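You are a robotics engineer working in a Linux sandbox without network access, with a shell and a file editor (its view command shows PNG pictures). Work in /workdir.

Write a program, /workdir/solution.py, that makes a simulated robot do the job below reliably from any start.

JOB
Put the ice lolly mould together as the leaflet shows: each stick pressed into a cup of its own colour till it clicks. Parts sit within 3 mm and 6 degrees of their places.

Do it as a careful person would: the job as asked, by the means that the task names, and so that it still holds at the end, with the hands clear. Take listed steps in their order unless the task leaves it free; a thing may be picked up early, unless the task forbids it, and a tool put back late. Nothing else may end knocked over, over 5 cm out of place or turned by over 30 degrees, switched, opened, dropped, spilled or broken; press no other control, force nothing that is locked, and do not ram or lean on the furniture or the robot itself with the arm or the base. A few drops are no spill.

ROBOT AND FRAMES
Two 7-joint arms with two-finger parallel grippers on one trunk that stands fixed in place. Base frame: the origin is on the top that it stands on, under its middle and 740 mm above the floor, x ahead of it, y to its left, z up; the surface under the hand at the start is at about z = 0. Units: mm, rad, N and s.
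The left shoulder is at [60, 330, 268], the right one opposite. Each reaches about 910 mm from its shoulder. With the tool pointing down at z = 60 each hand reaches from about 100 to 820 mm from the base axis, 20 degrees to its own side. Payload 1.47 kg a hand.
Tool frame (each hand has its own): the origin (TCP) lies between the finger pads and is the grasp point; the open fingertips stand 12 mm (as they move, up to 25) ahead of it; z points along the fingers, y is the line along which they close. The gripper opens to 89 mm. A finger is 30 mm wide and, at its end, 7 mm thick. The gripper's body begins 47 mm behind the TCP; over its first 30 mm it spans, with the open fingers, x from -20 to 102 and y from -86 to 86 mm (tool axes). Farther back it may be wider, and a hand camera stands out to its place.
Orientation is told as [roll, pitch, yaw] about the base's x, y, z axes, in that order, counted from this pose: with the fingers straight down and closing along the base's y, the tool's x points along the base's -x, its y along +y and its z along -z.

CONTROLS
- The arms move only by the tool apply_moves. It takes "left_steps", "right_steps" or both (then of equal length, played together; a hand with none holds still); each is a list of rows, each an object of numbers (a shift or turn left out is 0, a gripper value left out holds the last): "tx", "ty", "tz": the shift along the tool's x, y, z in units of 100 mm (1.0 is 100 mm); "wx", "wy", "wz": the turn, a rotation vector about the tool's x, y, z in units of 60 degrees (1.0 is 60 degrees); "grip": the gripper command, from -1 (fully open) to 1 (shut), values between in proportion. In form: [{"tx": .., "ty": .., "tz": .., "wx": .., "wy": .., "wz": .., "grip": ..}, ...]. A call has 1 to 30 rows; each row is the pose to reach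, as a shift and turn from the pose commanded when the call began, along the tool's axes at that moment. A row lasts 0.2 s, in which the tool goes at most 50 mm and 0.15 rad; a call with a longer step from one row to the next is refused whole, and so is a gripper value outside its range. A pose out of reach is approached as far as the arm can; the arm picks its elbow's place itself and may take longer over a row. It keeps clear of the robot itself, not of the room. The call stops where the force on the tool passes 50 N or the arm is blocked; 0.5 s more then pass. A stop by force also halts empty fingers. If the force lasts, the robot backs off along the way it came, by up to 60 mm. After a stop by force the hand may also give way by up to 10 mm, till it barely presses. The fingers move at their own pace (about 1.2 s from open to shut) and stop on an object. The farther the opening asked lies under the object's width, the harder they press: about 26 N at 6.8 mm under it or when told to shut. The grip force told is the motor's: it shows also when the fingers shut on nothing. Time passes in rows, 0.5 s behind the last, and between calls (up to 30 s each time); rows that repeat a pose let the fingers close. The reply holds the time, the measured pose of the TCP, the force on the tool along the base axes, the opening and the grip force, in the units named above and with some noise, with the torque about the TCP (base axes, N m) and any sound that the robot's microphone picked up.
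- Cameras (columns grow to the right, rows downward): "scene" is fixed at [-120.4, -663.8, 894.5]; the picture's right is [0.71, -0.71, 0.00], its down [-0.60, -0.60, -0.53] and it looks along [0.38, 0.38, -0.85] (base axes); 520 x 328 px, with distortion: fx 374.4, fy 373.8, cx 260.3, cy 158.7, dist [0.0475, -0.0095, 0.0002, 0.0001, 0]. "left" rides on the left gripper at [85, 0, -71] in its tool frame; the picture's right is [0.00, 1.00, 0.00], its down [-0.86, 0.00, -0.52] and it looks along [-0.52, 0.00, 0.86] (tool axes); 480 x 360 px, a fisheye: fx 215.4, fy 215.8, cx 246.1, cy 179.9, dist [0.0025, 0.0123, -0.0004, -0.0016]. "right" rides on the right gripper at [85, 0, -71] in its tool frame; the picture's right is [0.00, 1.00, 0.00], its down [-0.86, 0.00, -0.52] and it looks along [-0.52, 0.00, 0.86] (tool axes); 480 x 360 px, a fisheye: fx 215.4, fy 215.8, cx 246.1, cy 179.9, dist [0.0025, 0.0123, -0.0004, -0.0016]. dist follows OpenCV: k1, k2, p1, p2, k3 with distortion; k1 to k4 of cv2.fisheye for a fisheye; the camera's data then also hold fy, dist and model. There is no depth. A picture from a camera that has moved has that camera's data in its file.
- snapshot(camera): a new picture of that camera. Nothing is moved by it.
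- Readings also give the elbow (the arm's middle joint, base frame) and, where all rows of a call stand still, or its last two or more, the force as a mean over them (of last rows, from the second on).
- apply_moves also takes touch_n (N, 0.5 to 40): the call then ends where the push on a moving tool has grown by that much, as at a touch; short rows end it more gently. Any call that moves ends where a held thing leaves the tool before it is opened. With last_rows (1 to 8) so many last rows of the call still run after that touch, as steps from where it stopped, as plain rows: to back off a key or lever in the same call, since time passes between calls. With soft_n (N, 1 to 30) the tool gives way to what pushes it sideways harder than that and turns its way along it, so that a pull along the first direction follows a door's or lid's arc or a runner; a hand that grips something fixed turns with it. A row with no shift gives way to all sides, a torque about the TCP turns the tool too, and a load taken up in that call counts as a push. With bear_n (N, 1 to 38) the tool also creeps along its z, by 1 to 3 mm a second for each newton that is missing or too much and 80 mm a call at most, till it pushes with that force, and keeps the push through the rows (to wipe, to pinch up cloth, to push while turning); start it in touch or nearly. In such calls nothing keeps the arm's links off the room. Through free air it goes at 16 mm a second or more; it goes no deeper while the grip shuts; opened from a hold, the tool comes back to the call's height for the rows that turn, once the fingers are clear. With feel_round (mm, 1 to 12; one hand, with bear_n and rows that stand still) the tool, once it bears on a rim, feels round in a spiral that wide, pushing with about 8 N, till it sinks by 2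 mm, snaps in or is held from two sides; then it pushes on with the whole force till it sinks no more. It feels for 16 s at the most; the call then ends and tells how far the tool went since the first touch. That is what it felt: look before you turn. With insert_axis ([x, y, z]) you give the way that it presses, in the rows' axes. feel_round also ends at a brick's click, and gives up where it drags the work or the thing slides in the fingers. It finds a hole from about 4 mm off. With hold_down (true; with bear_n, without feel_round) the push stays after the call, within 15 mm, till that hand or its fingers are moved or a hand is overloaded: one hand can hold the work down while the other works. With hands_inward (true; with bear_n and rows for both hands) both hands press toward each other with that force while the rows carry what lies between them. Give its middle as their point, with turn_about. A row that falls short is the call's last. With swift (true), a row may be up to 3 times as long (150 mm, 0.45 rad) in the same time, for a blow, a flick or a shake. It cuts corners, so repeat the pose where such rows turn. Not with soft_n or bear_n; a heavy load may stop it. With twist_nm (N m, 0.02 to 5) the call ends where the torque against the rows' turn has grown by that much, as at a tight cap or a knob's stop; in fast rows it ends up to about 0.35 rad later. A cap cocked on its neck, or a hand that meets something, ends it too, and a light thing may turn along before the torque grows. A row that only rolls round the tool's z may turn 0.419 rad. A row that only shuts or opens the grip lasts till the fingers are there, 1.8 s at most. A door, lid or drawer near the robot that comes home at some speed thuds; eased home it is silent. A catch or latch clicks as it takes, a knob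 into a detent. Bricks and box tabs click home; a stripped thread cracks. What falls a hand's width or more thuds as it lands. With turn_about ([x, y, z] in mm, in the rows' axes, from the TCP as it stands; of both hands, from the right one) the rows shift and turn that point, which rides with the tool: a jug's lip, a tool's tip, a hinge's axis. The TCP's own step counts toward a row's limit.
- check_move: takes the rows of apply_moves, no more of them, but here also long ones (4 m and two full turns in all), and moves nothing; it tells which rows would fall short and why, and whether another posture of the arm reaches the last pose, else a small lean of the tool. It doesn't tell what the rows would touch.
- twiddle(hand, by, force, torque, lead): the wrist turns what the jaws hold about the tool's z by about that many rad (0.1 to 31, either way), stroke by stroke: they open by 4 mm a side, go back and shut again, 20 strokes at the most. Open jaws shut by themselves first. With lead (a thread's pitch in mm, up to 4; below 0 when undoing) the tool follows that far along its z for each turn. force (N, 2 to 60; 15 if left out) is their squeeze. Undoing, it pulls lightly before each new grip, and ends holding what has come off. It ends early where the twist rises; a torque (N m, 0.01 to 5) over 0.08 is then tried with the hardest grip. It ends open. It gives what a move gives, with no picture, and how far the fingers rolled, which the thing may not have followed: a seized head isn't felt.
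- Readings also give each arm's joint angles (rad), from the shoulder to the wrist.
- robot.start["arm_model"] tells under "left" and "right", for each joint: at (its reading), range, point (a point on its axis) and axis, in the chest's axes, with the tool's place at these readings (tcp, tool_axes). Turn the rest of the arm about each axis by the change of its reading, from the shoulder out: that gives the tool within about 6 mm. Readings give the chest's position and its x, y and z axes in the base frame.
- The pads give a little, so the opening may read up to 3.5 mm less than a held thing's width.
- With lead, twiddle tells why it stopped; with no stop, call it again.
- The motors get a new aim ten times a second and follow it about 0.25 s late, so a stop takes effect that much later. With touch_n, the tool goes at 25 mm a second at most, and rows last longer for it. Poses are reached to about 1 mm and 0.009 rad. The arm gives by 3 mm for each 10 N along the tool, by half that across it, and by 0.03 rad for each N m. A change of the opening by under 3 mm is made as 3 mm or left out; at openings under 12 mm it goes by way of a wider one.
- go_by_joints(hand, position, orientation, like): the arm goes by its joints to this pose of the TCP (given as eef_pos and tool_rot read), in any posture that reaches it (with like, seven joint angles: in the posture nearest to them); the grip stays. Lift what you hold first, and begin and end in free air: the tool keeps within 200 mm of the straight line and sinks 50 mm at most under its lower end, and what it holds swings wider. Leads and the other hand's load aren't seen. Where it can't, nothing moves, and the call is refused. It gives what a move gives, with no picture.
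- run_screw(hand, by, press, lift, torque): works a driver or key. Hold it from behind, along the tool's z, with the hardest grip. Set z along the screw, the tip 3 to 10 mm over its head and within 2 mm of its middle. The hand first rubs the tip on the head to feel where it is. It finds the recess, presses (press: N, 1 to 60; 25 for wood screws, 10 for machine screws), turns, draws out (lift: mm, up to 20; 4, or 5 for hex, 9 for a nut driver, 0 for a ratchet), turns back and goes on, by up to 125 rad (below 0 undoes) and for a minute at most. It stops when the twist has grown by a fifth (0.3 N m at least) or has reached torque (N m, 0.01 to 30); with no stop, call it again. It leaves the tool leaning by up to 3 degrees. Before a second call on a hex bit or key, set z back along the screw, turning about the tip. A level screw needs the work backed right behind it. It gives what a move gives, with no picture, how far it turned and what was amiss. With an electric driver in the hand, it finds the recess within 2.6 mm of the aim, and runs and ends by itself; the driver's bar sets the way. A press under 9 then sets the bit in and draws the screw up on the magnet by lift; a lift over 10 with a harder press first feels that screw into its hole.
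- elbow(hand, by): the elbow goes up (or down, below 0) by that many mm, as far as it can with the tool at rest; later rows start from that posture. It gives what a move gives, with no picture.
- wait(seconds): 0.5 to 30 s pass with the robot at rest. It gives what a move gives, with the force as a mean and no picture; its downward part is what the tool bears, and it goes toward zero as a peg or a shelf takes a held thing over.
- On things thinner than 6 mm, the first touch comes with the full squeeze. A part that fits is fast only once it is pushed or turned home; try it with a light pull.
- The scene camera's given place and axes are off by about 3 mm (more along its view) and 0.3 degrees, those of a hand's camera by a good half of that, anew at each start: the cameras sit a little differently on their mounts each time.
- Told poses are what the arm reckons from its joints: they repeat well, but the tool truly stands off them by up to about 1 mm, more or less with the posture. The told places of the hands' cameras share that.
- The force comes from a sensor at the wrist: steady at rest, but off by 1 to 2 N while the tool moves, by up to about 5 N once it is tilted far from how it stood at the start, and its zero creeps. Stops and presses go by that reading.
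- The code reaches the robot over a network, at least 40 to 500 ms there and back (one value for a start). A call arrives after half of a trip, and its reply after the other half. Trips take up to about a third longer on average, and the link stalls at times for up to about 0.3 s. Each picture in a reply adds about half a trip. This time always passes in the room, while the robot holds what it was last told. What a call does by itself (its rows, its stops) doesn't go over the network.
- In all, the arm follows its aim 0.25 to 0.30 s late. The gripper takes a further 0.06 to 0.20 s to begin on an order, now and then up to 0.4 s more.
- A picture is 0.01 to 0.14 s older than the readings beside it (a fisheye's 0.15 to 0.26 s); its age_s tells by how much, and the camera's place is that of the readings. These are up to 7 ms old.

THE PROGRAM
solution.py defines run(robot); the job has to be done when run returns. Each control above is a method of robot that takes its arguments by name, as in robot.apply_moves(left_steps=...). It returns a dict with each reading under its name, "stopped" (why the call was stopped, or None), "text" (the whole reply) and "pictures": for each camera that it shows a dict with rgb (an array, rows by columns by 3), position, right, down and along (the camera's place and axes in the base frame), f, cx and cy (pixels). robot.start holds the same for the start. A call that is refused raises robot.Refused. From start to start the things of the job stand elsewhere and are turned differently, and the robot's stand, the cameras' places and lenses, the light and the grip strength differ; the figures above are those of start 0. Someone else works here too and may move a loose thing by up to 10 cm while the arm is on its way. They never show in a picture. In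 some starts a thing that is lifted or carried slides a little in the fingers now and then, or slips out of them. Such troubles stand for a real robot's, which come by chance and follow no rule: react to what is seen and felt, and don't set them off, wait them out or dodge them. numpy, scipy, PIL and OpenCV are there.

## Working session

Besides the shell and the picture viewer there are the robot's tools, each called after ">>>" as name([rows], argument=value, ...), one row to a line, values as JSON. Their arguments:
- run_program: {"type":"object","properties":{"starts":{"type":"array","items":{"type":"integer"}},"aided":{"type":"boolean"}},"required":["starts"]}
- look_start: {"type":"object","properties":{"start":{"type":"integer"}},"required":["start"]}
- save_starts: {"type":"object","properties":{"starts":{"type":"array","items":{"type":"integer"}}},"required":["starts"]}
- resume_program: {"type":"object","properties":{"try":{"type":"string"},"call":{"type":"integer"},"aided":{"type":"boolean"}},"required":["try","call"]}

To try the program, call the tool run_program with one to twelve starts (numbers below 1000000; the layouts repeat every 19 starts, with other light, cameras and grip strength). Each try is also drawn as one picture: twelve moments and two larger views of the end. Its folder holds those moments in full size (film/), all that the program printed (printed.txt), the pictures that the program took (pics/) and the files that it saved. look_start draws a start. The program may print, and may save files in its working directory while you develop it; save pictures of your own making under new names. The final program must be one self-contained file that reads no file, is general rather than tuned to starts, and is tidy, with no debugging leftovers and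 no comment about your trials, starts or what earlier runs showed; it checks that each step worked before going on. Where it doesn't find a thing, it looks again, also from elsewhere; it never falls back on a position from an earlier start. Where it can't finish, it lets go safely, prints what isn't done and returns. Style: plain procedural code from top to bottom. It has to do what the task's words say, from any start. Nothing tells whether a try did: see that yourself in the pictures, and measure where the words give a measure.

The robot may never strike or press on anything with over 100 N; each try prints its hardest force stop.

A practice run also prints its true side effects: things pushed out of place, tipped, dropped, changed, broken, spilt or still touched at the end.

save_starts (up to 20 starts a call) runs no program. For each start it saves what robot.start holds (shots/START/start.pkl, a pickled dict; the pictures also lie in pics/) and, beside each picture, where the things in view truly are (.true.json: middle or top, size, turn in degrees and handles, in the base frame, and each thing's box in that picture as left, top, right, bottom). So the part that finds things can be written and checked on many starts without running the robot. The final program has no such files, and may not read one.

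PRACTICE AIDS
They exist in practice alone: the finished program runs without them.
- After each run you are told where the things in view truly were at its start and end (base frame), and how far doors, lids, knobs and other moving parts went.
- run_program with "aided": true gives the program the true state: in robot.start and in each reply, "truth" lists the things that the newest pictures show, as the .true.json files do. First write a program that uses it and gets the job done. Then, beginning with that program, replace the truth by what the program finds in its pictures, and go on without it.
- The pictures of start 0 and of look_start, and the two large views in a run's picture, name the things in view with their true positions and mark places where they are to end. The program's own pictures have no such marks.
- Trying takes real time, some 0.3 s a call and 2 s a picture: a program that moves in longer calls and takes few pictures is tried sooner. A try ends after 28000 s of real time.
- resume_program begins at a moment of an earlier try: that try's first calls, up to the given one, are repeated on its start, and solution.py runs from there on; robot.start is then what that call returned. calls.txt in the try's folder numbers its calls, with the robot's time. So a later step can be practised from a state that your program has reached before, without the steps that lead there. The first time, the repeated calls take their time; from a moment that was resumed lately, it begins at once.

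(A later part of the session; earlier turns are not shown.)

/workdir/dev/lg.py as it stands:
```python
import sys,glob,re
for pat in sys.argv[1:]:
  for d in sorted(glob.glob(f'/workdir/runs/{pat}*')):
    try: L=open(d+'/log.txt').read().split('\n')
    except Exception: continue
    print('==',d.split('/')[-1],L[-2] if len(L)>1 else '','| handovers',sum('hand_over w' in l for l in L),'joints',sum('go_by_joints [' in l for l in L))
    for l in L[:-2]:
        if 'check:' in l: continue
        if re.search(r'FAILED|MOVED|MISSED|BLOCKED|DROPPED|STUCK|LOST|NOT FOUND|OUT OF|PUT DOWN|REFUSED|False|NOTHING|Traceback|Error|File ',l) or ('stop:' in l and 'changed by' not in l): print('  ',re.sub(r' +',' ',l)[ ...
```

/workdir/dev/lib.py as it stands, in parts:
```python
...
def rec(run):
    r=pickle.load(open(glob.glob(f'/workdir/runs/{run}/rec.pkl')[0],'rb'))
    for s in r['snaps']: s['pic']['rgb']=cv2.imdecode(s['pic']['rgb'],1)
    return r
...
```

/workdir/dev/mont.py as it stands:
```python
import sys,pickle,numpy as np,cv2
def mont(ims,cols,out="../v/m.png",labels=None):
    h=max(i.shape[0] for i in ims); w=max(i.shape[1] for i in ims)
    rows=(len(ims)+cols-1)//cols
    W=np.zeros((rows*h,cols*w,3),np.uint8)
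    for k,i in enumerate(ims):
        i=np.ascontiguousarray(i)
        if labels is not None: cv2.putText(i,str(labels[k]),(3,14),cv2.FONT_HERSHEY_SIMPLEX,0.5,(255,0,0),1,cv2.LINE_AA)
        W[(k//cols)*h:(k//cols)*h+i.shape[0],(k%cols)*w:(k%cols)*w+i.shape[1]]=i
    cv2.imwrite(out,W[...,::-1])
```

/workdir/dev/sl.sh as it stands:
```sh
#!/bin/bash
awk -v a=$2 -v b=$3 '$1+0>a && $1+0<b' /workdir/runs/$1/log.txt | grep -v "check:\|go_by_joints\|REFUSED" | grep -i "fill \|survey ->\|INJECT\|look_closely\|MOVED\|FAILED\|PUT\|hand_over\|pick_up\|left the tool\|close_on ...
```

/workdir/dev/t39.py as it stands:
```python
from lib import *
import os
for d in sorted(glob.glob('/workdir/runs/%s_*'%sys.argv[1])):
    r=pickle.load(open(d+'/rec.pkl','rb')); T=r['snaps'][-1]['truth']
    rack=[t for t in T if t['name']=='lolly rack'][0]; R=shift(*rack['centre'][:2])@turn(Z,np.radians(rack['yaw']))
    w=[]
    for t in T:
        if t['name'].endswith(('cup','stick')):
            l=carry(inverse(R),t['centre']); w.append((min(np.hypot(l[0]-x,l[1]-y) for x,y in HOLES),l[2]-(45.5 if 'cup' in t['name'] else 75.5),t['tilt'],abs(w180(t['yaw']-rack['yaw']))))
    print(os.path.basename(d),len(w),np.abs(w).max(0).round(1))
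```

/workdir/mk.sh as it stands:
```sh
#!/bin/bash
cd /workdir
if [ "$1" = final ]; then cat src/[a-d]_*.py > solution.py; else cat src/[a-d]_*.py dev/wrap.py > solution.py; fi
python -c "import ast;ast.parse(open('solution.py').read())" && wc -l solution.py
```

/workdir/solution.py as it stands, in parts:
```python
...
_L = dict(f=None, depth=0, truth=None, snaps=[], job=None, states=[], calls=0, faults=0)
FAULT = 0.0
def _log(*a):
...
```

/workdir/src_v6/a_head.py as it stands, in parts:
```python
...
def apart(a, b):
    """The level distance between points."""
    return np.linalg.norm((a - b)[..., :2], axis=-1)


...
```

```bash
cd /workdir; dev/sl.sh 022_start63 0 720; python dev/lg.py 022
```

```text
 540.4 c58  survey -> loose 8 unsure [] 
 540.4 c58  fill stick 2 purple S1
 576.1 c70    look_closely -> right [232, -150, 60] views 2 P13 loose 7  S2
 576.1 c70  fill -> MOVED
 576.1 c70  fill cup 5 green S3
 598.4 c79    look_closely -> left [262, -93, 40] views 2 P15 loose 7 gr-cup[263, -92, 41] t179 y166 sup0.74 sc1261 ERR[1.1, -0.3, 3.2] dt-1 dy-0 S4
 598.4 c79    pick_up left cost 10.3 w41 z[0, 0, 1] tip[0, 6, 39] spare 22 skew 0
 611.7 c88    hand_over w24 z[0, 0, -1] tip[0, 0, 58] S6
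 665.5 c117 fill -> seated
 665.5 c117 fill stick 0 green S10
 677.9 c123   look_closely -> right [322, -384, 53] views 2 P24 loose 6 gr-stick[321, -383, 54] t1 y90 sup0.95 sc1080 ERR[-0.5, 0.3, -1.1] dt1 dy0 S11
 677.9 c123   pick_up right cost 1.3 w8 z[0, 0, -1] tip[0, 0, 57] spare 22 skew 0
 708.7 c142 fill -> seated
 708.7 c142 fill stick 1 orange S14
== 022_start63 1111.9 c375 END cpu 88 real 997 done 12 | handovers 5 joints 9
    576.1 c70 fill -> MOVED
```

>>> resume_program(try="019_start60", call=291, aided=true)

```text
start 60: the program ran to its end; ended at 1281 s after 444 calls; force stops 0; side effects: none; picture: runs/023_start60/film.png
truly, at the start (base frame, mm): lolly rack middle [253.0, -203.0, 30.0], turned -177.0 degrees; purple lolly cup middle [267.0, -67.0, 46.0], turned 113.0 degrees; orange lolly cup middle [328.0, 40.0, 46.0], turned -84.0 degrees; green lolly cup middle [241.0, 103.0, 46.0], turned -84.0 degrees; green lolly cup middle [322.0, -58.0, 46.0], turned 108.0 degrees; orange lolly cup middle [122.0, 11.0, 14.0], turned -111.0 degrees; purple lolly cup middle [321.0, 111.0, 46.0], turned -84.0 degrees; purple lolly stick middle [322.0, -455.0, 55.0], turned -90.0 degrees; orange lolly stick middle [242.0, -383.0, 55.0], turned -90.0 degrees; green lolly stick middle [282.0, -572.0, 18.0], turned -10.0 degrees; green lolly stick middle [375.0, -356.0, 22.0], turned -156.0 degrees; orange lolly stick middle [352.0, -553.0, 26.0], turned 126.0 degrees; purple lolly stick middle [263.0, -458.0, 53.0], turned -19.0 degrees; lolly mould leaflet middle [538.0, -156.0, 133.0], turned -89.0 degrees; lolly stick board middle [282.0, -455.0, 28.0], turned -90.0 degrees; lolly cup board middle [288.0, 36.0, 4.0], turned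 -84.0 degrees
truly, at the end (base frame, mm): lolly rack middle [253.0, -200.0, 30.0], turned -177.0 degrees; purple lolly cup middle [313.0, -164.0, 46.0], turned 3.0 degrees; orange lolly cup middle [255.0, -232.0, 46.0], turned -177.0 degrees; green lolly cup middle [189.0, -170.0, 46.0], turned 3.0 degrees; green lolly cup middle [316.0, -229.0, 46.0], turned -177.0 degrees; orange lolly cup middle [252.0, -168.0, 46.0], turned -177.0 degrees; purple lolly cup middle [192.0, -235.0, 46.0], turned -177.0 degrees; purple lolly stick middle [193.0, -235.0, 76.0], turned 3.0 degrees; orange lolly stick middle [255.0, -232.0, 76.0], turned 3.0 degrees; green lolly stick middle [189.0, -170.0, 76.0], turned 3.0 degrees; green lolly stick middle [316.0, -229.0, 76.0], turned 3.0 degrees; orange lolly stick middle [252.0, -168.0, 75.0], turned -177.0 degrees; purple lolly stick middle [313.0, -164.0, 76.0], turned 3.0 degrees; lolly stick board middle [280.0, -455.0, 28.0], turned -91.0 degrees; blue school t-shirt middle [500.0, 224.0, 32.0], its own corners (two of the hem, then the upper outer ends) [[421.0, 219.0, 1.0], [493.0, 228.0, 1.0], [549.0, 126.0, 1.0], [445.0, 301.0, 1.0]], the middle of its top edge [584.0, 202.0, 5.0], 20% lying open
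The mould is put together.
```

```bash
cd /workdir; cp -r src src_v7; ./mk.sh; sed -i 's/^FAULT = 0.0/FAULT = 0.1/' solution.py; python dev/lg.py 023
```

```text
1721 solution.py
== 023_start60 1281.2 c444 END cpu 124 real 1067 done 12 | handovers 6 joints 10
   1000.9 c291 stop: stopped in row 3 (right hand): the held thing left the tool; the comma [([363.3, -545.4, 70.7], [0.1, -0.5, -0.1])]
   1003.8 c292 fill -> DROPPED
```

>>> run_program(starts=[77,78,80,84,86,89,90,93], aided=true)

```text
start 77: the program ran to its end; ended at 1088 s after 666 calls; force stops 0; side effects: none; picture: runs/024_start77/film.png
truly, at the start (base frame, mm): lolly rack middle [266.0, -192.0, 30.0], turned -18.0 degrees; purple lolly cup middle [240.0, -1.0, 46.0], turned -66.0 degrees; orange lolly cup middle [318.0, 40.0, 46.0], turned -93.0 degrees; green lolly cup middle [233.0, 66.0, 46.0], turned -5.0 degrees; green lolly cup middle [313.0, -31.0, 46.0], turned -93.0 degrees; orange lolly cup middle [386.0, -44.0, 38.0], turned -40.0 degrees; purple lolly cup middle [322.0, 112.0, 46.0], turned -93.0 degrees; purple lolly stick middle [328.0, -459.0, 55.0], turned -95.0 degrees; orange lolly stick middle [255.0, -380.0, 55.0], turned -95.0 degrees; green lolly stick middle [243.0, -523.0, 55.0], turned -95.0 degrees; green lolly stick middle [335.0, -387.0, 55.0], turned -95.0 degrees; orange lolly stick middle [377.0, -553.0, 18.0], turned 111.0 degrees; purple lolly stick middle [249.0, -452.0, 55.0], turned -95.0 degrees; lolly mould leaflet middle [539.0, -153.0, 133.0], turned -92.0 degrees; lolly cup board middle [278.0, 43.0, 4.0], turned -93.0 degrees; lolly stick board middle [289.0, -455.0, 28.0], turned -95.0 degrees
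truly, at the end (base frame, mm): lolly rack middle [263.0, -188.0, 30.0], turned -18.0 degrees; purple lolly cup middle [332.0, -177.0, 46.0], turned -18.0 degrees; orange lolly cup middle [254.0, -219.0, 46.0], turned -18.0 degrees; green lolly cup middle [312.0, -238.0, 46.0], turned -18.0 degrees; green lolly cup middle [214.0, -138.0, 46.0], turned -18.0 degrees; orange lolly cup middle [273.0, -157.0, 46.0], turned -18.0 degrees; purple lolly cup middle [194.0, -198.0, 46.0], turned 162.0 degrees; purple lolly stick middle [194.0, -198.0, 75.0], turned 162.0 degrees; orange lolly stick middle [273.0, -157.0, 76.0], turned 162.0 degrees; green lolly stick middle [312.0, -238.0, 75.0], turned -19.0 degrees; green lolly stick middle [214.0, -138.0, 76.0], turned -18.0 degrees; orange lolly stick middle [254.0, -219.0, 75.0], turned 161.0 degrees; purple lolly stick middle [333.0, -177.0, 76.0], turned 162.0 degrees; lolly stick board middle [289.0, -455.0, 28.0], turned -95.0 degrees; blue school t-shirt middle [500.0, 224.0, 32.0], its own corners (two of the hem, then the upper outer ends) [[421.0, 220.0, 1.0], [493.0, 228.0, 1.0], [549.0, 126.0, 1.0], [445.0, 301.0, 1.0]], the middle of its top edge [584.0, 202.0, 5.0], 20% lying open
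truly, parts that move: dial turns from 0 (shut) to 355 (open) degrees: 0 at the start, 0 to 0 on the way, 0 at the end
The mould is put together.

start 78: the program ran to its end; ended at 1634 s after 983 calls; force stops 0; side effects: none; picture: runs/024_start78/film.png
truly, at the start (base frame, mm): lolly rack middle [292.0, -184.0, 30.0], turned 9.0 degrees; purple lolly cup middle [218.0, -24.0, 46.0], turned -10.0 degrees; orange lolly cup middle [401.0, 80.0, 14.0], turned 99.0 degrees; green lolly cup middle [256.0, 112.0, 46.0], turned 28.0 degrees; green lolly cup middle [337.0, -13.0, 46.0], turned 77.0 degrees; orange lolly cup middle [242.0, 45.0, 46.0], turned -90.0 degrees; purple lolly cup middle [351.0, 118.0, 46.0], turned 73.0 degrees; purple lolly stick middle [341.0, -442.0, 54.0], turned -179.0 degrees; orange lolly stick middle [185.0, -436.0, 18.0], turned -93.0 degrees; green lolly stick middle [177.0, -509.0, 18.0], turned 164.0 degrees; green lolly stick middle [374.0, -372.0, 22.0], turned 3.0 degrees; orange lolly stick middle [282.0, -542.0, 26.0], turned 153.0 degrees; purple lolly stick middle [242.0, -455.0, 55.0], turned -90.0 degrees; lolly mould leaflet middle [546.0, -163.0, 133.0], turned -88.0 degrees; lolly stick board middle [282.0, -455.0, 28.0], turned -90.0 degrees; blue school t-shirt middle [500.0, 224.0, 32.0], its own corners (two of the hem, then the upper outer ends) [[421.0, 219.0, 1.0], [493.0, 228.0, 1.0], [549.0, 126.0, 1.0], [445.0, 301.0, 1.0]], the middle of its top edge [584.0, 202.0, 5.0], 20% lying open
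truly, at the end (base frame, mm): lolly rack middle [290.0, -190.0, 30.0], turned 8.0 degrees; purple lolly cup middle [347.0, -150.0, 46.0], turned -173.0 degrees; orange lolly cup middle [286.0, -158.0, 46.0], turned 8.0 degrees; green lolly cup middle [225.0, -166.0, 46.0], turned -172.0 degrees; green lolly cup middle [356.0, -213.0, 46.0], turned -173.0 degrees; orange lolly cup middle [294.0, -221.0, 46.0], turned -173.0 degrees; purple lolly cup middle [233.0, -230.0, 46.0], turned 8.0 degrees; purple lolly stick middle [233.0, -230.0, 76.0], turned -173.0 degrees; orange lolly stick middle [294.0, -221.0, 76.0], turned -173.0 degrees; green lolly stick middle [225.0, -166.0, 75.0], turned -173.0 degrees; green lolly stick middle [355.0, -213.0, 76.0], turned -173.0 degrees; orange lolly stick middle [286.0, -158.0, 75.0], turned -172.0 degrees; purple lolly stick middle [348.0, -150.0, 75.0], turned -172.0 degrees; lolly stick board middle [282.0, -454.0, 28.0], turned -90.0 degrees; blue school t-shirt middle [500.0, 224.0, 32.0], its own corners (two of the hem, then the upper outer ends) [[421.0, 219.0, 1.0], [493.0, 228.0, 1.0], [549.0, 126.0, 1.0], [445.0, 301.0, 1.0]], the middle of its top edge [584.0, 202.0, 5.0], 20% lying open
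truly, parts that move: dial turns from 0 (shut) to 355 (open) degrees: 0 at the start, 0 to 0 on the way, 0 at the end
The mould is put together.

start 80: the program ran to its end; ended at 1187 s after 738 calls; force stops 0; side effects: none; picture: runs/024_start80/film.png
truly, at the start (base frame, mm): lolly rack middle [296.0, -194.0, 30.0], turned -138.0 degrees; purple lolly cup middle [242.0, -27.0, 46.0], turned -90.0 degrees; orange lolly cup middle [380.0, -3.0, 38.0], turned -107.0 degrees; green lolly cup middle [209.0, 114.0, 46.0], turned -2.0 degrees; green lolly cup middle [306.0, -3.0, 46.0], turned -72.0 degrees; orange lolly cup middle [242.0, 45.0, 46.0], turned -90.0 degrees; purple lolly cup middle [322.0, 117.0, 46.0], turned -90.0 degrees; purple lolly stick middle [313.0, -462.0, 55.0], turned -87.0 degrees; orange lolly stick middle [267.0, -420.0, 26.0], turned 20.0 degrees; green lolly stick middle [183.0, -548.0, 22.0], turned -5.0 degrees; green lolly stick middle [359.0, -368.0, 22.0], turned 157.0 degrees; orange lolly stick middle [317.0, -534.0, 55.0], turned -87.0 degrees; purple lolly stick middle [233.0, -466.0, 55.0], turned -87.0 degrees; lolly cup board middle [282.0, 45.0, 4.0], turned -90.0 degrees; lolly stick board middle [273.0, -464.0, 28.0], turned -87.0 degrees; lolly mould leaflet middle [560.0, -262.0, 133.0], turned -88.0 degrees
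truly, at the end (base frame, mm): lolly rack middle [297.0, -192.0, 30.0], turned -138.0 degrees; purple lolly cup middle [322.0, -127.0, 46.0], turned -138.0 degrees; orange lolly cup middle [319.0, -216.0, 46.0], turned -138.0 degrees; green lolly cup middle [365.0, -174.0, 46.0], turned -138.0 degrees; green lolly cup middle [230.0, -209.0, 46.0], turned 42.0 degrees; orange lolly cup middle [276.0, -168.0, 46.0], turned 42.0 degrees; purple lolly cup middle [273.0, -258.0, 46.0], turned -138.0 degrees; purple lolly stick middle [273.0, -257.0, 76.0], turned 42.0 degrees; orange lolly stick middle [277.0, -168.0, 75.0], turned -138.0 degrees; green lolly stick middle [365.0, -174.0, 76.0], turned 42.0 degrees; green lolly stick middle [230.0, -209.0, 75.0], turned -138.0 degrees; orange lolly stick middle [318.0, -217.0, 76.0], turned 42.0 degrees; purple lolly stick middle [322.0, -127.0, 75.0], turned 42.0 degrees; lolly stick board middle [273.0, -464.0, 28.0], turned -87.0 degrees; blue school t-shirt middle [500.0, 224.0, 32.0], its own corners (two of the hem, then the upper outer ends) [[421.0, 220.0, 1.0], [493.0, 228.0, 1.0], [549.0, 126.0, 1.0], [445.0, 301.0, 1.0]], the middle of its top edge [584.0, 202.0, 5.0], 20% lying open
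truly, parts that move: dial turns from 0 (shut) to 355 (open) degrees: 0 at the start, 0 to 0 on the way, 0 at the end
The mould is put together.

start 84: the program ran to its end; ended at 1183 s after 721 calls; force stops 0; side effects: none; picture: runs/024_start84/film.png
truly, at the start (base frame, mm): lolly rack middle [264.0, -177.0, 30.0], turned 1.0 degrees; purple lolly cup middle [253.0, 16.0, 46.0], turned 164.0 degrees; orange lolly cup middle [322.0, 45.0, 46.0], turned -90.0 degrees; green lolly cup middle [386.0, 74.0, 38.0], turned 68.0 degrees; green lolly cup middle [281.0, -50.0, 46.0], turned -1.0 degrees; orange lolly cup middle [375.0, -67.0, 38.0], turned 93.0 degrees; purple lolly cup middle [280.0, 115.0, 46.0], turned 79.0 degrees; purple lolly stick middle [350.0, -458.0, 51.0], turned 152.0 degrees; orange lolly stick middle [281.0, -354.0, 26.0], turned -143.0 degrees; green lolly stick middle [248.0, -529.0, 55.0], turned -88.0 degrees; green lolly stick middle [383.0, -377.0, 18.0], turned 160.0 degrees; orange lolly stick middle [372.0, -575.0, 22.0], turned -48.0 degrees; purple lolly stick middle [264.0, -442.0, 54.0], turned 5.0 degrees; lolly mould leaflet middle [541.0, -136.0, 133.0], turned -93.0 degrees; lolly cup board middle [282.0, 45.0, 4.0], turned -90.0 degrees; lolly stick board middle [285.0, -456.0, 28.0], turned -88.0 degrees
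truly, at the end (base frame, mm): lolly rack middle [269.0, -174.0, 30.0], turned 2.0 degrees; purple lolly cup middle [330.0, -140.0, 46.0], turned -179.0 degrees; orange lolly cup middle [267.0, -142.0, 46.0], turned 2.0 degrees; green lolly cup middle [206.0, -144.0, 46.0], turned -178.0 degrees; green lolly cup middle [331.0, -204.0, 46.0], turned 2.0 degrees; orange lolly cup middle [269.0, -206.0, 46.0], turned -178.0 degrees; purple lolly cup middle [208.0, -208.0, 46.0], turned -178.0 degrees; purple lolly stick middle [208.0, -208.0, 76.0], turned -178.0 degrees; orange lolly stick middle [267.0, -142.0, 76.0], turned 2.0 degrees; green lolly stick middle [332.0, -204.0, 76.0], turned 2.0 degrees; green lolly stick middle [207.0, -144.0, 75.0], turned -178.0 degrees; orange lolly stick middle [270.0, -206.0, 76.0], turned -178.0 degrees; purple lolly stick middle [331.0, -140.0, 75.0], turned 1.0 degrees; lolly stick board middle [285.0, -456.0, 28.0], turned -88.0 degrees; blue school t-shirt middle [500.0, 224.0, 32.0], its own corners (two of the hem, then the upper outer ends) [[421.0, 220.0, 1.0], [493.0, 228.0, 1.0], [549.0, 126.0, 1.0], [445.0, 301.0, 1.0]], the middle of its top edge [584.0, 202.0, 5.0], 20% lying open
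truly, parts that move: dial turns from 0 (shut) to 355 (open) degrees: 0 at the start, 0 to 0 on the way, 0 at the end
The mould is put together.

start 86: the program ran to its end; ended at 1024 s after 492 calls; force stops 0; side effects: none; picture: runs/024_start86/film.png
truly, at the start (base frame, mm): lolly rack middle [267.0, -161.0, 30.0], turned 179.0 degrees; purple lolly cup middle [222.0, 54.0, 46.0], turned -99.0 degrees; orange lolly cup middle [312.0, 113.0, 46.0], turned -99.0 degrees; green lolly cup middle [385.0, 156.0, 38.0], turned -14.0 degrees; green lolly cup middle [362.0, 32.0, 38.0], turned -134.0 degrees; orange lolly cup middle [233.0, 126.0, 46.0], turned -99.0 degrees; purple lolly cup middle [323.0, 184.0, 46.0], turned -99.0 degrees; purple lolly stick middle [307.0, -355.0, 55.0], turned -90.0 degrees; orange lolly stick middle [227.0, -283.0, 55.0], turned -90.0 degrees; green lolly stick middle [258.0, -449.0, 26.0], turned 127.0 degrees; green lolly stick middle [307.0, -283.0, 55.0], turned -90.0 degrees; orange lolly stick middle [361.0, -484.0, 18.0], turned 82.0 degrees; purple lolly stick middle [227.0, -355.0, 55.0], turned -90.0 degrees; lolly mould leaflet middle [521.0, -158.0, 133.0], turned -94.0 degrees; lolly stick board middle [267.0, -355.0, 28.0], turned -90.0 degrees; dial middle [800.0, -140.0, 208.0], turned to 0.0 degrees (shut 0.0, open 355.0)
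truly, at the end (base frame, mm): lolly rack middle [264.0, -160.0, 30.0], turned 180.0 degrees; purple lolly cup middle [326.0, -128.0, 46.0], turned 0.0 degrees; orange lolly cup middle [265.0, -128.0, 46.0], turned 0.0 degrees; green lolly cup middle [326.0, -193.0, 46.0], turned 0.0 degrees; green lolly cup middle [202.0, -128.0, 46.0], turned -1.0 degrees; orange lolly cup middle [264.0, -193.0, 46.0], turned 0.0 degrees; purple lolly cup middle [203.0, -191.0, 46.0], turned 0.0 degrees; purple lolly stick middle [327.0, -128.0, 75.0], turned 180.0 degrees; orange lolly stick middle [265.0, -128.0, 76.0], turned 180.0 degrees; green lolly stick middle [325.0, -193.0, 75.0], turned 179.0 degrees; green lolly stick middle [202.0, -128.0, 76.0], turned 0.0 degrees; orange lolly stick middle [264.0, -193.0, 75.0], turned 180.0 degrees; purple lolly stick middle [203.0, -191.0, 75.0], turned 0.0 degrees; blue school t-shirt middle [500.0, 324.0, 32.0], its own corners (two of the hem, then the upper outer ends) [[421.0, 320.0, 1.0], [493.0, 328.0, 1.0], [549.0, 226.0, 1.0], [445.0, 401.0, 1.0]], the middle of its top edge [584.0, 302.0, 5.0], 20% lying open; lolly stick board middle [267.0, -355.0, 28.0], turned -90.0 degrees; lolly cup board middle [273.0, 119.0, 4.0], turned -99.0 degrees
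truly, parts that move: dial turns from 0 (shut) to 355 (open) degrees: 0 at the start, 0 to 0 on the way, 0 at the end
The mould is put together.

start 89: the program ran to its end; ended at 1187 s after 660 calls; force stops 0; side effects: none; picture: runs/024_start89/film.png
truly, at the start (base frame, mm): lolly rack middle [282.0, -205.0, 30.0], turned -90.0 degrees; purple lolly cup middle [241.0, -57.0, 46.0], turned 51.0 degrees; orange lolly cup middle [408.0, 32.0, 14.0], turned 119.0 degrees; green lolly cup middle [274.0, 115.0, 46.0], turned -69.0 degrees; green lolly cup middle [336.0, -24.0, 46.0], turned -86.0 degrees; orange lolly cup middle [235.0, 38.0, 46.0], turned 44.0 degrees; purple lolly cup middle [326.0, 120.0, 46.0], turned -86.0 degrees; purple lolly stick middle [322.0, -455.0, 55.0], turned -90.0 degrees; orange lolly stick middle [242.0, -383.0, 55.0], turned -90.0 degrees; green lolly stick middle [202.0, -595.0, 18.0], turned -113.0 degrees; green lolly stick middle [299.0, -347.0, 17.0], turned 180.0 degrees; orange lolly stick middle [281.0, -528.0, 26.0], turned 3.0 degrees; purple lolly stick middle [242.0, -455.0, 55.0], turned -90.0 degrees; lolly mould leaflet middle [555.0, -188.0, 133.0], turned -88.0 degrees; lolly cup board middle [292.0, 45.0, 4.0], turned -86.0 degrees; blue school t-shirt middle [500.0, 224.0, 32.0], its own corners (two of the hem, then the upper outer ends) [[421.0, 219.0, 1.0], [493.0, 228.0, 1.0], [549.0, 126.0, 1.0], [445.0, 301.0, 1.0]], the middle of its top edge [584.0, 202.0, 5.0], 20% lying open
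truly, at the end (base frame, mm): lolly rack middle [283.0, -204.0, 30.0], turned -89.0 degrees; purple lolly cup middle [315.0, -266.0, 46.0], turned 91.0 degrees; orange lolly cup middle [251.0, -204.0, 46.0], turned 91.0 degrees; green lolly cup middle [252.0, -267.0, 46.0], turned -89.0 degrees; green lolly cup middle [314.0, -142.0, 46.0], turned -90.0 degrees; orange lolly cup middle [315.0, -204.0, 46.0], turned 91.0 degrees; purple lolly cup middle [249.0, -143.0, 46.0], turned -89.0 degrees; purple lolly stick middle [315.0, -266.0, 75.0], turned -89.0 degrees; orange lolly stick middle [315.0, -204.0, 76.0], turned -89.0 degrees; green lolly stick middle [314.0, -142.0, 76.0], turned 90.0 degrees; green lolly stick middle [252.0, -267.0, 75.0], turned 90.0 degrees; orange lolly stick middle [251.0, -205.0, 75.0], turned 91.0 degrees; purple lolly stick middle [249.0, -143.0, 75.0], turned -89.0 degrees; lolly stick board middle [282.0, -455.0, 28.0], turned -90.0 degrees; blue school t-shirt middle [501.0, 225.0, 31.0], its own corners (two of the hem, then the upper outer ends) [[421.0, 220.0, 1.0], [493.0, 228.0, 1.0], [549.0, 128.0, 1.0], [445.0, 301.0, 1.0]], the middle of its top edge [584.0, 202.0, 5.0], 20% lying open
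truly, parts that move: dial turns from 0 (shut) to 355 (open) degrees: 0 at the start, 0 to 0 on the way, 0 at the end
The mould is put together.

start 90: the program ran to its end; ended at 847 s after 545 calls; force stops 0; side effects: none; picture: runs/024_start90/film.png
truly, at the start (base frame, mm): lolly rack middle [247.0, -213.0, 30.0], turned 41.0 degrees; purple lolly cup middle [385.0, 52.0, 38.0], turned 48.0 degrees; orange lolly cup middle [210.0, -19.0, 46.0], turned 87.0 degrees; green lolly cup middle [265.0, -33.0, 46.0], turned 73.0 degrees; green lolly cup middle [354.0, -53.0, 46.0], turned 70.0 degrees; orange lolly cup middle [230.0, 49.0, 46.0], turned -10.0 degrees; purple lolly cup middle [261.0, 115.0, 46.0], turned -167.0 degrees; purple lolly stick middle [321.0, -464.0, 55.0], turned -94.0 degrees; orange lolly stick middle [246.0, -387.0, 55.0], turned -94.0 degrees; green lolly stick middle [237.0, -530.0, 55.0], turned -94.0 degrees; green lolly stick middle [326.0, -392.0, 55.0], turned -94.0 degrees; orange lolly stick middle [274.0, -577.0, 18.0], turned -3.0 degrees; purple lolly stick middle [242.0, -458.0, 55.0], turned -94.0 degrees; lolly mould leaflet middle [500.0, -262.0, 133.0], turned -89.0 degrees; blue school t-shirt middle [500.0, 224.0, 32.0], its own corners (two of the hem, then the upper outer ends) [[421.0, 220.0, 1.0], [493.0, 228.0, 1.0], [549.0, 126.0, 1.0], [445.0, 301.0, 1.0]], the middle of its top edge [584.0, 202.0, 5.0], 20% lying open; lolly cup board middle [282.0, 45.0, 4.0], turned -90.0 degrees
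truly, at the end (base frame, mm): lolly rack middle [251.0, -214.0, 30.0], turned 41.0 degrees; purple lolly cup middle [277.0, -149.0, 46.0], turned -139.0 degrees; orange lolly cup middle [230.0, -190.0, 46.0], turned -139.0 degrees; green lolly cup middle [184.0, -230.0, 46.0], turned 41.0 degrees; green lolly cup middle [318.0, -198.0, 46.0], turned -139.0 degrees; orange lolly cup middle [272.0, -238.0, 46.0], turned 41.0 degrees; purple lolly cup middle [225.0, -279.0, 46.0], turned -139.0 degrees; purple lolly stick middle [225.0, -279.0, 75.0], turned 40.0 degrees; orange lolly stick middle [272.0, -237.0, 76.0], turned -139.0 degrees; green lolly stick middle [184.0, -230.0, 77.0], turned 41.0 degrees; green lolly stick middle [319.0, -197.0, 76.0], turned 41.0 degrees; orange lolly stick middle [230.0, -191.0, 75.0], turned -139.0 degrees; purple lolly stick middle [277.0, -149.0, 75.0], turned -139.0 degrees; lolly stick board middle [282.0, -461.0, 28.0], turned -94.0 degrees; blue school t-shirt middle [500.0, 224.0, 32.0], its own corners (two of the hem, then the upper outer ends) [[421.0, 220.0, 1.0], [493.0, 228.0, 1.0], [549.0, 126.0, 1.0], [445.0, 301.0, 1.0]], the middle of its top edge [584.0, 202.0, 5.0], 20% lying open; lolly mould leaflet middle [500.0, -262.0, 133.0], turned -89.0 degrees
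The mould is put together.

start 93: the program ran to its end; ended at 1587 s after 869 calls; force stops 0; side effects: none; picture: runs/024_start93/film.png
truly, at the start (base frame, mm): lolly rack middle [298.0, -196.0, 30.0], turned 102.0 degrees; purple lolly cup middle [209.0, -27.0, 46.0], turned 47.0 degrees; orange lolly cup middle [384.0, 35.0, 38.0], turned -143.0 degrees; green lolly cup middle [242.0, 117.0, 46.0], turned -90.0 degrees; green lolly cup middle [407.0, -44.0, 23.0], turned -2.0 degrees; orange lolly cup middle [242.0, 45.0, 46.0], turned -90.0 degrees; purple lolly cup middle [322.0, 117.0, 46.0], turned -90.0 degrees; purple lolly stick middle [295.0, -486.0, 26.0], turned 150.0 degrees; orange lolly stick middle [260.0, -376.0, 55.0], turned -95.0 degrees; green lolly stick middle [202.0, -577.0, 18.0], turned -165.0 degrees; green lolly stick middle [340.0, -383.0, 55.0], turned -95.0 degrees; orange lolly stick middle [309.0, -577.0, 23.0], turned -78.0 degrees; purple lolly stick middle [119.0, -497.0, 26.0], turned -133.0 degrees; lolly mould leaflet middle [555.0, -265.0, 133.0], turned -90.0 degrees; lolly cup board middle [282.0, 45.0, 4.0], turned -90.0 degrees; blue school t-shirt middle [500.0, 224.0, 32.0], its own corners (two of the hem, then the upper outer ends) [[421.0, 219.0, 1.0], [493.0, 228.0, 1.0], [549.0, 126.0, 1.0], [445.0, 301.0, 1.0]], the middle of its top edge [584.0, 202.0, 5.0], 20% lying open
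truly, at the end (base frame, mm): lolly rack middle [300.0, -198.0, 30.0], turned 101.0 degrees; purple lolly cup middle [343.0, -253.0, 46.0], turned 100.0 degrees; orange lolly cup middle [332.0, -192.0, 46.0], turned 101.0 degrees; green lolly cup middle [321.0, -131.0, 46.0], turned 101.0 degrees; green lolly cup middle [280.0, -265.0, 46.0], turned 100.0 degrees; orange lolly cup middle [268.0, -203.0, 46.0], turned -79.0 degrees; purple lolly cup middle [258.0, -142.0, 46.0], turned -79.0 degrees; purple lolly stick middle [343.0, -253.0, 76.0], turned -80.0 degrees; orange lolly stick middle [332.0, -193.0, 76.0], turned 101.0 degrees; green lolly stick middle [321.0, -131.0, 75.0], turned 100.0 degrees; green lolly stick middle [450.0, -330.0, 41.0], turned -61.0 degrees; orange lolly stick middle [268.0, -203.0, 75.0], turned 101.0 degrees; purple lolly stick middle [258.0, -142.0, 76.0], turned 101.0 degrees; lolly stick board middle [294.0, -452.0, 28.0], turned -95.0 degrees; blue school t-shirt middle [500.0, 224.0, 32.0], its own corners (two of the hem, then the upper outer ends) [[421.0, 219.0, 1.0], [493.0, 228.0, 1.0], [549.0, 126.0, 1.0], [445.0, 301.0, 1.0]], the middle of its top edge [584.0, 202.0, 5.0], 20% lying open
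truly, parts that move: dial turns from 0 (shut) to 355 (open) degrees: 0 at the start, 0 to 0 on the way, 0 at the end
Not done: the green stick for hole 6.
```

```bash
cd /workdir; python dev/lg.py 024 | cut -c1-150 | grep -v "REFUSED\|pick_up ->\|fill -> DROPPED"; cd dev; python t39.py 024 | cut -c1-200
```

```text
== 024_start77 1087.7 c666 END cpu 238 real 1640 done 12 | handovers 4 joints 14
    616.3 c395 close_on -> False gap 32.9 off [3.6, -20.8, -54.0]
    616.3 c395 fill -> MISSED
    664.1 c424 TRUTH MOVED lolly rack [273.0, -189.0, 30.0] -18.0 -> [262.0, -187.0, 30.0] -18.0
== 024_start78 1633.5 c983 END cpu 320 real 2314 done 12 | handovers 9 joints 28
    638.0 c335 travel -> FAILED left [137.0, 70.0, 257.0] z[0.56, -0.82, -0.13]
    644.5 c349 travel -> FAILED left [137.0, 70.0, 257.0] z[0.56, -0.82, -0.13]
    650.9 c363 travel -> FAILED left [136.0, 72.0, 257.0] z[0.56, -0.82, -0.13]
    658.2 c377 travel -> FAILED left [136.0, 72.0, 257.0] z[0.56, -0.82, -0.13]
    659.4 c379 hand_over -> FAILED
    668.0 c391 travel -> FAILED left [139.0, 67.0, 193.0] z[0.55, -0.81, 0.22]
    674.4 c405 travel -> FAILED left [138.0, 69.0, 193.0] z[0.55, -0.81, 0.22]
    729.6 c445 seat_held -> STUCK
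    754.0 c461 seat_held -> STUCK
    754.0 c461 put_down PUT DOWN
    754.0 c465 stop: stopped in row 21 (left hand): the held thing left the tool; the comma thud [([231.1, -30.9, 207.1], [0.2, -0.1, -0.4])]
   1386.7 c840 put_down PUT DOWN
   1412.0 c849 fill -> PUT DOWN
   1430.9 c856 travel -> FAILED left [240.0, 70.0, 319.0] z[0.0, 0.0, -1.0]
== 024_start80 1186.5 c738 END cpu 195 real 1785 done 12 | handovers 8 joints 17
== 024_start84 1183.0 c721 END cpu 243 real 1870 done 12 | handovers 6 joints 17
    103.9 c67 fill -> MOVED
    473.5 c267 fill -> MOVED
== 024_start86 1023.8 c492 END cpu 134 real 1380 done 12 | handovers 3 joints 10
== 024_start89 1187.2 c660 END cpu 207 real 1745 done 12 | handovers 5 joints 15
    283.7 c166 stop: stopped in row 5 (left hand): the held thing left the tool; the comman [([401.7, 26.6, 87.6], [-0.4, 0.1, -0.1])]
== 024_start90  847.3 c545 END cpu 135 real 1241 done 12 | handovers 1 joints 12
    207.2 c140 seat_held -> STUCK
    226.9 c156 seat_held -> STUCK
    226.9 c156 put_down PUT DOWN
    233.8 c163 travel -> FAILED right [240.0, 240.0, 157.0] z[0.0, 0.0, -1.0]
    244.8 c169 fill -> PUT DOWN
    536.0 c353 fill -> MOVED
== 024_start93 1586.8 c869 END cpu 215 real 2117 done 11 | handovers 5 joints 27
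   1129.6 c604 fill -> NOT FOUND
   1179.7 c632 fill -> NOT FOUND
   1237.2 c666 fill -> NOT FOUND
   1294.6 c700 fill -> NOT FOUND
   1352.7 c732 fill -> NOT FOUND
   1409.8 c766 fill -> NOT FOUND
   1476.5 c804 fill -> NOT FOUND
   1536.6 c838 fill -> NOT FOUND
024_start77 12 [1.3 0.5 1.  1. ]
024_start78 12 [1.3 0.5 0.  1. ]
024_start80 12 [1.4 0.5 0.  0. ]
024_start84 12 [1.2 0.5 1.  1. ]
024_start86 12 [1.4 0.5 1.  1. ]
024_start89 12 [1.2 0.5 0.  1. ]
024_start90 12 [1.2 1.5 4.  1. ]
024_start93 12 [131.8  34.5 160.   18. ]
```

```bash
cd /workdir; awk '$1+0>170 && $1+0<250' runs/024_start90/log.txt | grep -v "check:\|go_by" | cut -c1-215; echo; awk '$1+0>470 && $1+0<640' runs/024_start90/log.txt | grep -v "check:\|go_by" | cut -c1-215 | head -40
```

```text
 173.6 c113   look_closely -> right [386.0, 51.0, 36.0] views 2 P23 loose 10 pu-cup[386.0, 53.0, 37.0] t4 y47 sup0.83 sc1166 ERR[0.8, 0.9, -1.1] dt4 dy-1 S10
 173.6 c113   pick_up right cost 3.0 w24 z[0.0, 0.0, -1.0] tip[0.0, 0.0, 58.0] spare 22 skew 0
 181.8 c119     close_on -> True gap 23.9 off [-0.0, 0.2, -0.8]
 184.4 c122     see_held -> right pu-cup[385.0, 52.0, 129.0] t2 y47 sup0.89 sc45 ERR[0.4, -0.1, 0.8] dt1 dy-1 w24 z[0.0, 0.01, -1.0] tip[-0.0, 0.4, 57.4] gap 23.9 P25 S11
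 187.6 c125   see_held -> right pu-cup[220.0, -280.0, 110.0] t0 y41 sup0.91 sc47 ERR[1.1, 0.5, 0.2] dt-1 dy-0 w24 z[0.0, 0.01, -1.0] tip[-0.0, 0.5, 63.2] gap 23.9 P26 S12
 191.9 c127   off [0.2, 0.8, 21.4] F [0.2, -0.2, -1.1]
 193.8 c130   stop: stopped in row 5 (right hand): the force on the tool changed by as muc  [([221.3, -280.5, 148.3], [-0.2, -0.8, 0.3])]
 196.0 c130   off [-0.0, -0.1, 52.3] F [-0.2, -0.8, 0.3]
 197.6 c133   stop: stopped in row 5 (right hand): the force on the tool changed by as muc  [([219.4, -277.6, 148.1], [0.3, -0.8, 0.8])]
 199.1 c133   off [0.2, 0.4, 52.1] F [0.3, -0.8, 0.8]
 200.7 c136   stop: stopped in row 5 (right hand): the force on the tool changed by as muc  [([221.7, -277.7, 147.1], [0.2, -0.5, 0.1])]
 202.2 c136   off [0.0, 0.3, 51.1] F [0.2, -0.5, 0.1]
 206.2 c139   off [0.0, 0.2, 41.7] F [0.4, -0.3, -1.0]
 207.2 c140   lower_cup -> stuck rack [246.7, -214.7] y-139.2 ERR[-0.3, -0.7] -0.2
 207.2 c140   seat_held -> STUCK
 207.2 c141   see_held -> right pu-cup[222.0, -278.0, 112.0] t4 y41 sup0.94 sc49 ERR[0.9, 0.1, 0.6] dt0 dy0 w24 z[0.01, 0.0, -1.0] tip[0.1, 0.5, 63.6] gap 23.9 P27 S13
 211.1 c143   off [0.1, -0.2, 21.4] F [0.2, -0.4, -0.9]
 213.1 c146   stop: stopped in row 5 (right hand): the force on the tool changed by as muc  [([222.4, -279.8, 148.0], [0.4, -0.9, 0.0])]
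 215.3 c146   off [0.3, 0.3, 51.5] F [0.4, -0.9, 0.0]
 217.1 c149   stop: stopped in row 5 (right hand): the force on the tool changed by as muc  [([220.7, -277.4, 147.8], [0.5, -0.5, -1.1])]
 218.6 c149   off [0.7, 0.2, 51.4] F [0.5, -0.5, -1.1]
 220.2 c152   stop: stopped in row 5 (right hand): the force on the tool changed by as muc  [([222.5, -277.7, 147.2], [-0.3, 0.0, 0.5])]
 221.8 c152   off [0.0, -0.1, 50.8] F [-0.3, 0.0, 0.5]
 225.9 c155   off [-0.0, 0.6, 40.5] F [0.2, -0.1, -0.3]
 226.9 c156   lower_cup -> stuck rack [247.3, -214.3] y-139.1 ERR[0.3, -0.3] -0.1
 226.9 c156   seat_held -> STUCK
 226.9 c156   put_down PUT DOWN
 233.8 c163     travel -> FAILED right [240.0, 240.0, 157.0] z[0.0, 0.0, -1.0]
 237.3 c166     stop: stopped in row 15 (right hand): the force on the tool changed by as mu  [([239.6, 240.4, 95.2], [-0.3, -0.4, 0.1])]
 244.8 c169 fill -> PUT DOWN
 244.8 c169 survey 1

 473.9 c319   look_closely -> right [326.0, -393.0, 53.0] views 2 P55 loose 6 gr-stick[327.0, -392.0, 55.0] t0 y86 sup0.94 sc1078 ERR[0.6, -0.1, 0.1] dt0 dy0 S32
 473.9 c319   pick_up right cost 1.2 w8 z[0.0, 0.0, -1.0] tip[0.0, 0.0, 57.0] spare 22 skew 0
 491.6 c328     close_on -> True gap 8.0 off [0.3, -0.3, 0.0]
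 494.2 c331     see_held -> right gr-stick[326.0, -392.0, 146.0] t1 y86 sup0.85 sc31 ERR[0.1, -0.1, 0.6] dt1 dy0 w8 z[0.0, 0.0, -1.0] tip[-0.2, 0.1, 56.4] gap 8.0 P57 S33
 499.0 c334   see_held -> right gr-stick[318.0, -199.0, 138.0] t0 y-139 sup0.67 sc13 ERR[0.8, 0.4, 1.8] dt-1 dy0 w8 z[0.0, 0.0, -1.0] tip[-0.3, -0.1, 55.4] gap 8.0 P58 S34
 502.0 c336   off [0.2, 0.0, 28.7] F [0.4, 0.3, 0.5]
 502.0 c337   sound: None snap [([317.3, -197.3, 114.9], [-1.9, -1.2, 16.3])]
 510.1 c341   press_stick -> seated rack [248.6, -215.1] y-138.6 ERR[-0.4, -0.1] 0.4
 510.1 c341 fill -> seated
 510.1 c341 fill stick 1 orange S35
 523.1 c347   look_closely -> right [246.0, -387.0, 53.0] views 2 P60 loose 5 or-stick[247.0, -387.0, 55.0] t1 y86 sup0.71 sc526 ERR[1.1, -0.1, 0.1] dt1 dy-0 S36
 523.1 c347   pick_up right cost 3.7 w8 z[0.0, 0.0, -1.0] tip[0.0, 0.0, 57.0] spare 22 skew 0
 536.0 c353   pick_up -> MOVED
 536.0 c353 fill -> MOVED
 536.0 c353 fill stick 2 purple S37
 548.7 c359   look_closely -> right [322.0, -464.0, 54.0] views 2 P63 loose 5 pu-stick[321.0, -464.0, 55.0] t1 y86 sup0.94 sc1176 ERR[0.4, -0.0, 0.4] dt1 dy0 S38
 548.7 c359   pick_up right cost 3.2 w8 z[0.0, 0.0, -1.0] tip[0.0, 0.0, 57.0] spare 22 skew 0
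 559.0 c365     close_on -> True gap 8.0 off [0.1, -0.1, -0.4]
 561.6 c368     see_held -> right pu-stick[322.0, -464.0, 146.0] t0 y86 sup0.67 sc30 ERR[0.1, 0.1, 0.6] dt0 dy0 w8 z[-0.0, 0.0, -1.0] tip[-0.2, 0.0, 57.5] gap 8.0 P65 S39
 566.6 c371   see_held -> right pu-stick[223.0, -281.0, 137.0] t0 y-139 sup0.60 sc14 ERR[0.4, -0.4, 1.4] dt0 dy0 w8 z[-0.0, 0.0, -1.0] tip[-0.3, -0.3, 56.9] gap 8.0 P66 S40
 569.6 c373   off [0.1, 0.1, 29.5] F [-0.2, 0.3, 1.3]
 569.6 c374   stop: stopped in row 12 (right hand): the force on the tool changed by as mu snap [([224.2, -280.1, 115.6], [-0.6, 0.2, 0.4])]
 578.6 c378   press_stick -> seated rack [249.7, -215.8] y-139.0 ERR[0.7, -0.8] -0.0
 578.6 c378 fill -> seated
 578.6 c378 fill stick 1 orange S41
 591.1 c384   look_closely -> right [247.0, -387.0, 56.0] views 2 P68 loose 4 or-stick[247.0, -387.0, 55.0] t1 y86 sup0.73 sc546 ERR[0.6, -0.4, -0.1] dt1 dy0 S42
 591.1 c384   pick_up right cost 3.7 w8 z[0.0, 0.0, -1.0] tip[0.0, 0.0, 57.0] spare 22 skew 0
 603.5 c390     close_on -> True gap 8.0 off [-0.7, 0.5, 0.3]
 606.1 c393     see_held -> right or-stick[247.0, -388.0, 143.0] t1 y86 sup0.85 sc31 ERR[0.0, -1.8, -1.5] dt1 dy0 w8 z[-0.0, 0.0, -1.0] tip[0.2, 0.5, 56.3] gap 8.0 P70 S43
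 608.7 c396   see_held -> right or-stick[270.0, -241.0, 137.0] t0 y41 sup0.70 sc17 ERR[-0.9, -1.2, -2.0] dt-1 dy-1 w8 z[-0.0, 0.0, -1.0] tip[0.2, 0.7, 57.0] gap 8.0 P71 S44
 611.7 c398   off [0.2, 0.5, 28.3] F [0.2, -0.2, -1.1]
 611.7 c399   sound: None snap [([271.4, -239.6, 113.3], [-1.5, 0.9, 8.2])]
 619.4 c403   press_stick -> seated rack [249.4, -216.4] y-139.0 ERR[1.4, -0.4] 0.0
 619.4 c403 fill -> seated
 619.4 c403 fill stick 3 purple S45
 632.2 c409   look_closely -> right [242.0, -459.0, 54.0] views 2 P73 loose 3 pu-stick[242.0, -459.0, 55.0] t0 y86 sup0.96 sc1173 ERR[-0.0, -1.0, 0.2] dt0 dy0 S46
 632.2 c409   pick_up right cost 1.8 w8 z[0.0, 0.0, -1.0] tip[0.0, 0.0, 57.0] spare 22 skew 0
```

```bash
cd /workdir; awk '$1+0>740' runs/024_start90/log.txt | grep -v "check:\|go_by" | cut -c1-215 | tail -22; cd dev; python - <<'E'
from lib import *
r=rec('024_start90')
for i in (-5,-4,-3,-2,-1):
    s=r['snaps'][i]
    print(i,s['calls'],[(t['name'][:2]+t['name'][-5:],t['centre'],t['tilt']) for t in s['truth'] if 'centre' in t and apart(np.array(t['centre']),np.array([184,-230,0]))<15])
E
```

```text
 748.8 c483   look_closely -> right [237.0, -531.0, 55.0] views 2 P87 loose 1 gr-stick[237.0, -531.0, 54.0] t1 y86 sup0.94 sc1248 ERR[0.4, -0.8, -0.7] dt1 dy0 S57
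 748.8 c483   pick_up right cost 3.8 w8 z[0.0, 0.0, -1.0] tip[0.0, 0.0, 57.0] spare 22 skew 0
 765.7 c492     close_on -> True gap 8.0 off [0.7, 0.2, 0.1]
 768.2 c495     see_held -> right gr-stick[238.0, -531.0, 142.0] t1 y86 sup0.76 sc30 ERR[-0.5, -1.1, 2.9] dt-0 dy-0 w8 z[0.0, 0.0, -1.0] tip[0.0, -0.3, 58.9] gap 8.0 P89 S58
 768.2 c499   INJECTED DROP [182.0, -230.7, 178.2]
 775.9 c499   fill -> DROPPED
 775.9 c499 survey 2
 820.7 c530   check_seats -> 11 P95 S59
 820.7 c530 survey -> rack [251.2, -215.3] y-139.1 ERR[0.2, -1.3] -0.1 stand [281.7, -462.7] y86.5 ERR[-0.3, -1.7] 0.5 leaflet [406.0, -268.0] y-90.0 plan [1, 0, 2, 2, 0, 1] loose 0 unsure [] mounts [[1.4, 0.9, 0.2]
 820.7 c530 fill stick 5 green S60
 830.9 c534   stop: stopped in row 17 (right hand): the force on the tool changed by as mu snap [([182.9, -231.4, 144.2], [0.8, -0.6, -0.6])]
 834.9 c534   off [-0.5, 0.3, 2.0] F [0.8, -0.6, -0.6]
 837.1 c536   press_home -> True rack [251.2, -215.3] y-139.1 ERR[0.2, -1.3] -0.1
 837.1 c536 fill -> seated
 840.3 c542 check_seats -> 12 P97 S61
 847.3 c545 END cpu 135 real 1241 done 12
-5 524 [('gry cup', [183.0, -230.0, 46.0], 0), ('grstick', [183.0, -230.0, 77.0], 5)]
-4 527 [('gry cup', [183.0, -230.0, 46.0], 0), ('grstick', [183.0, -230.0, 77.0], 5)]
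-3 530 [('gry cup', [183.0, -230.0, 46.0], 0), ('grstick', [183.0, -230.0, 77.0], 5)]
-2 539 [('gry cup', [184.0, -230.0, 46.0], 0), ('grstick', [184.0, -230.0, 77.0], 4)]
-1 542 [('gry cup', [184.0, -230.0, 46.0], 0), ('grstick', [184.0, -230.0, 77.0], 4)]
```

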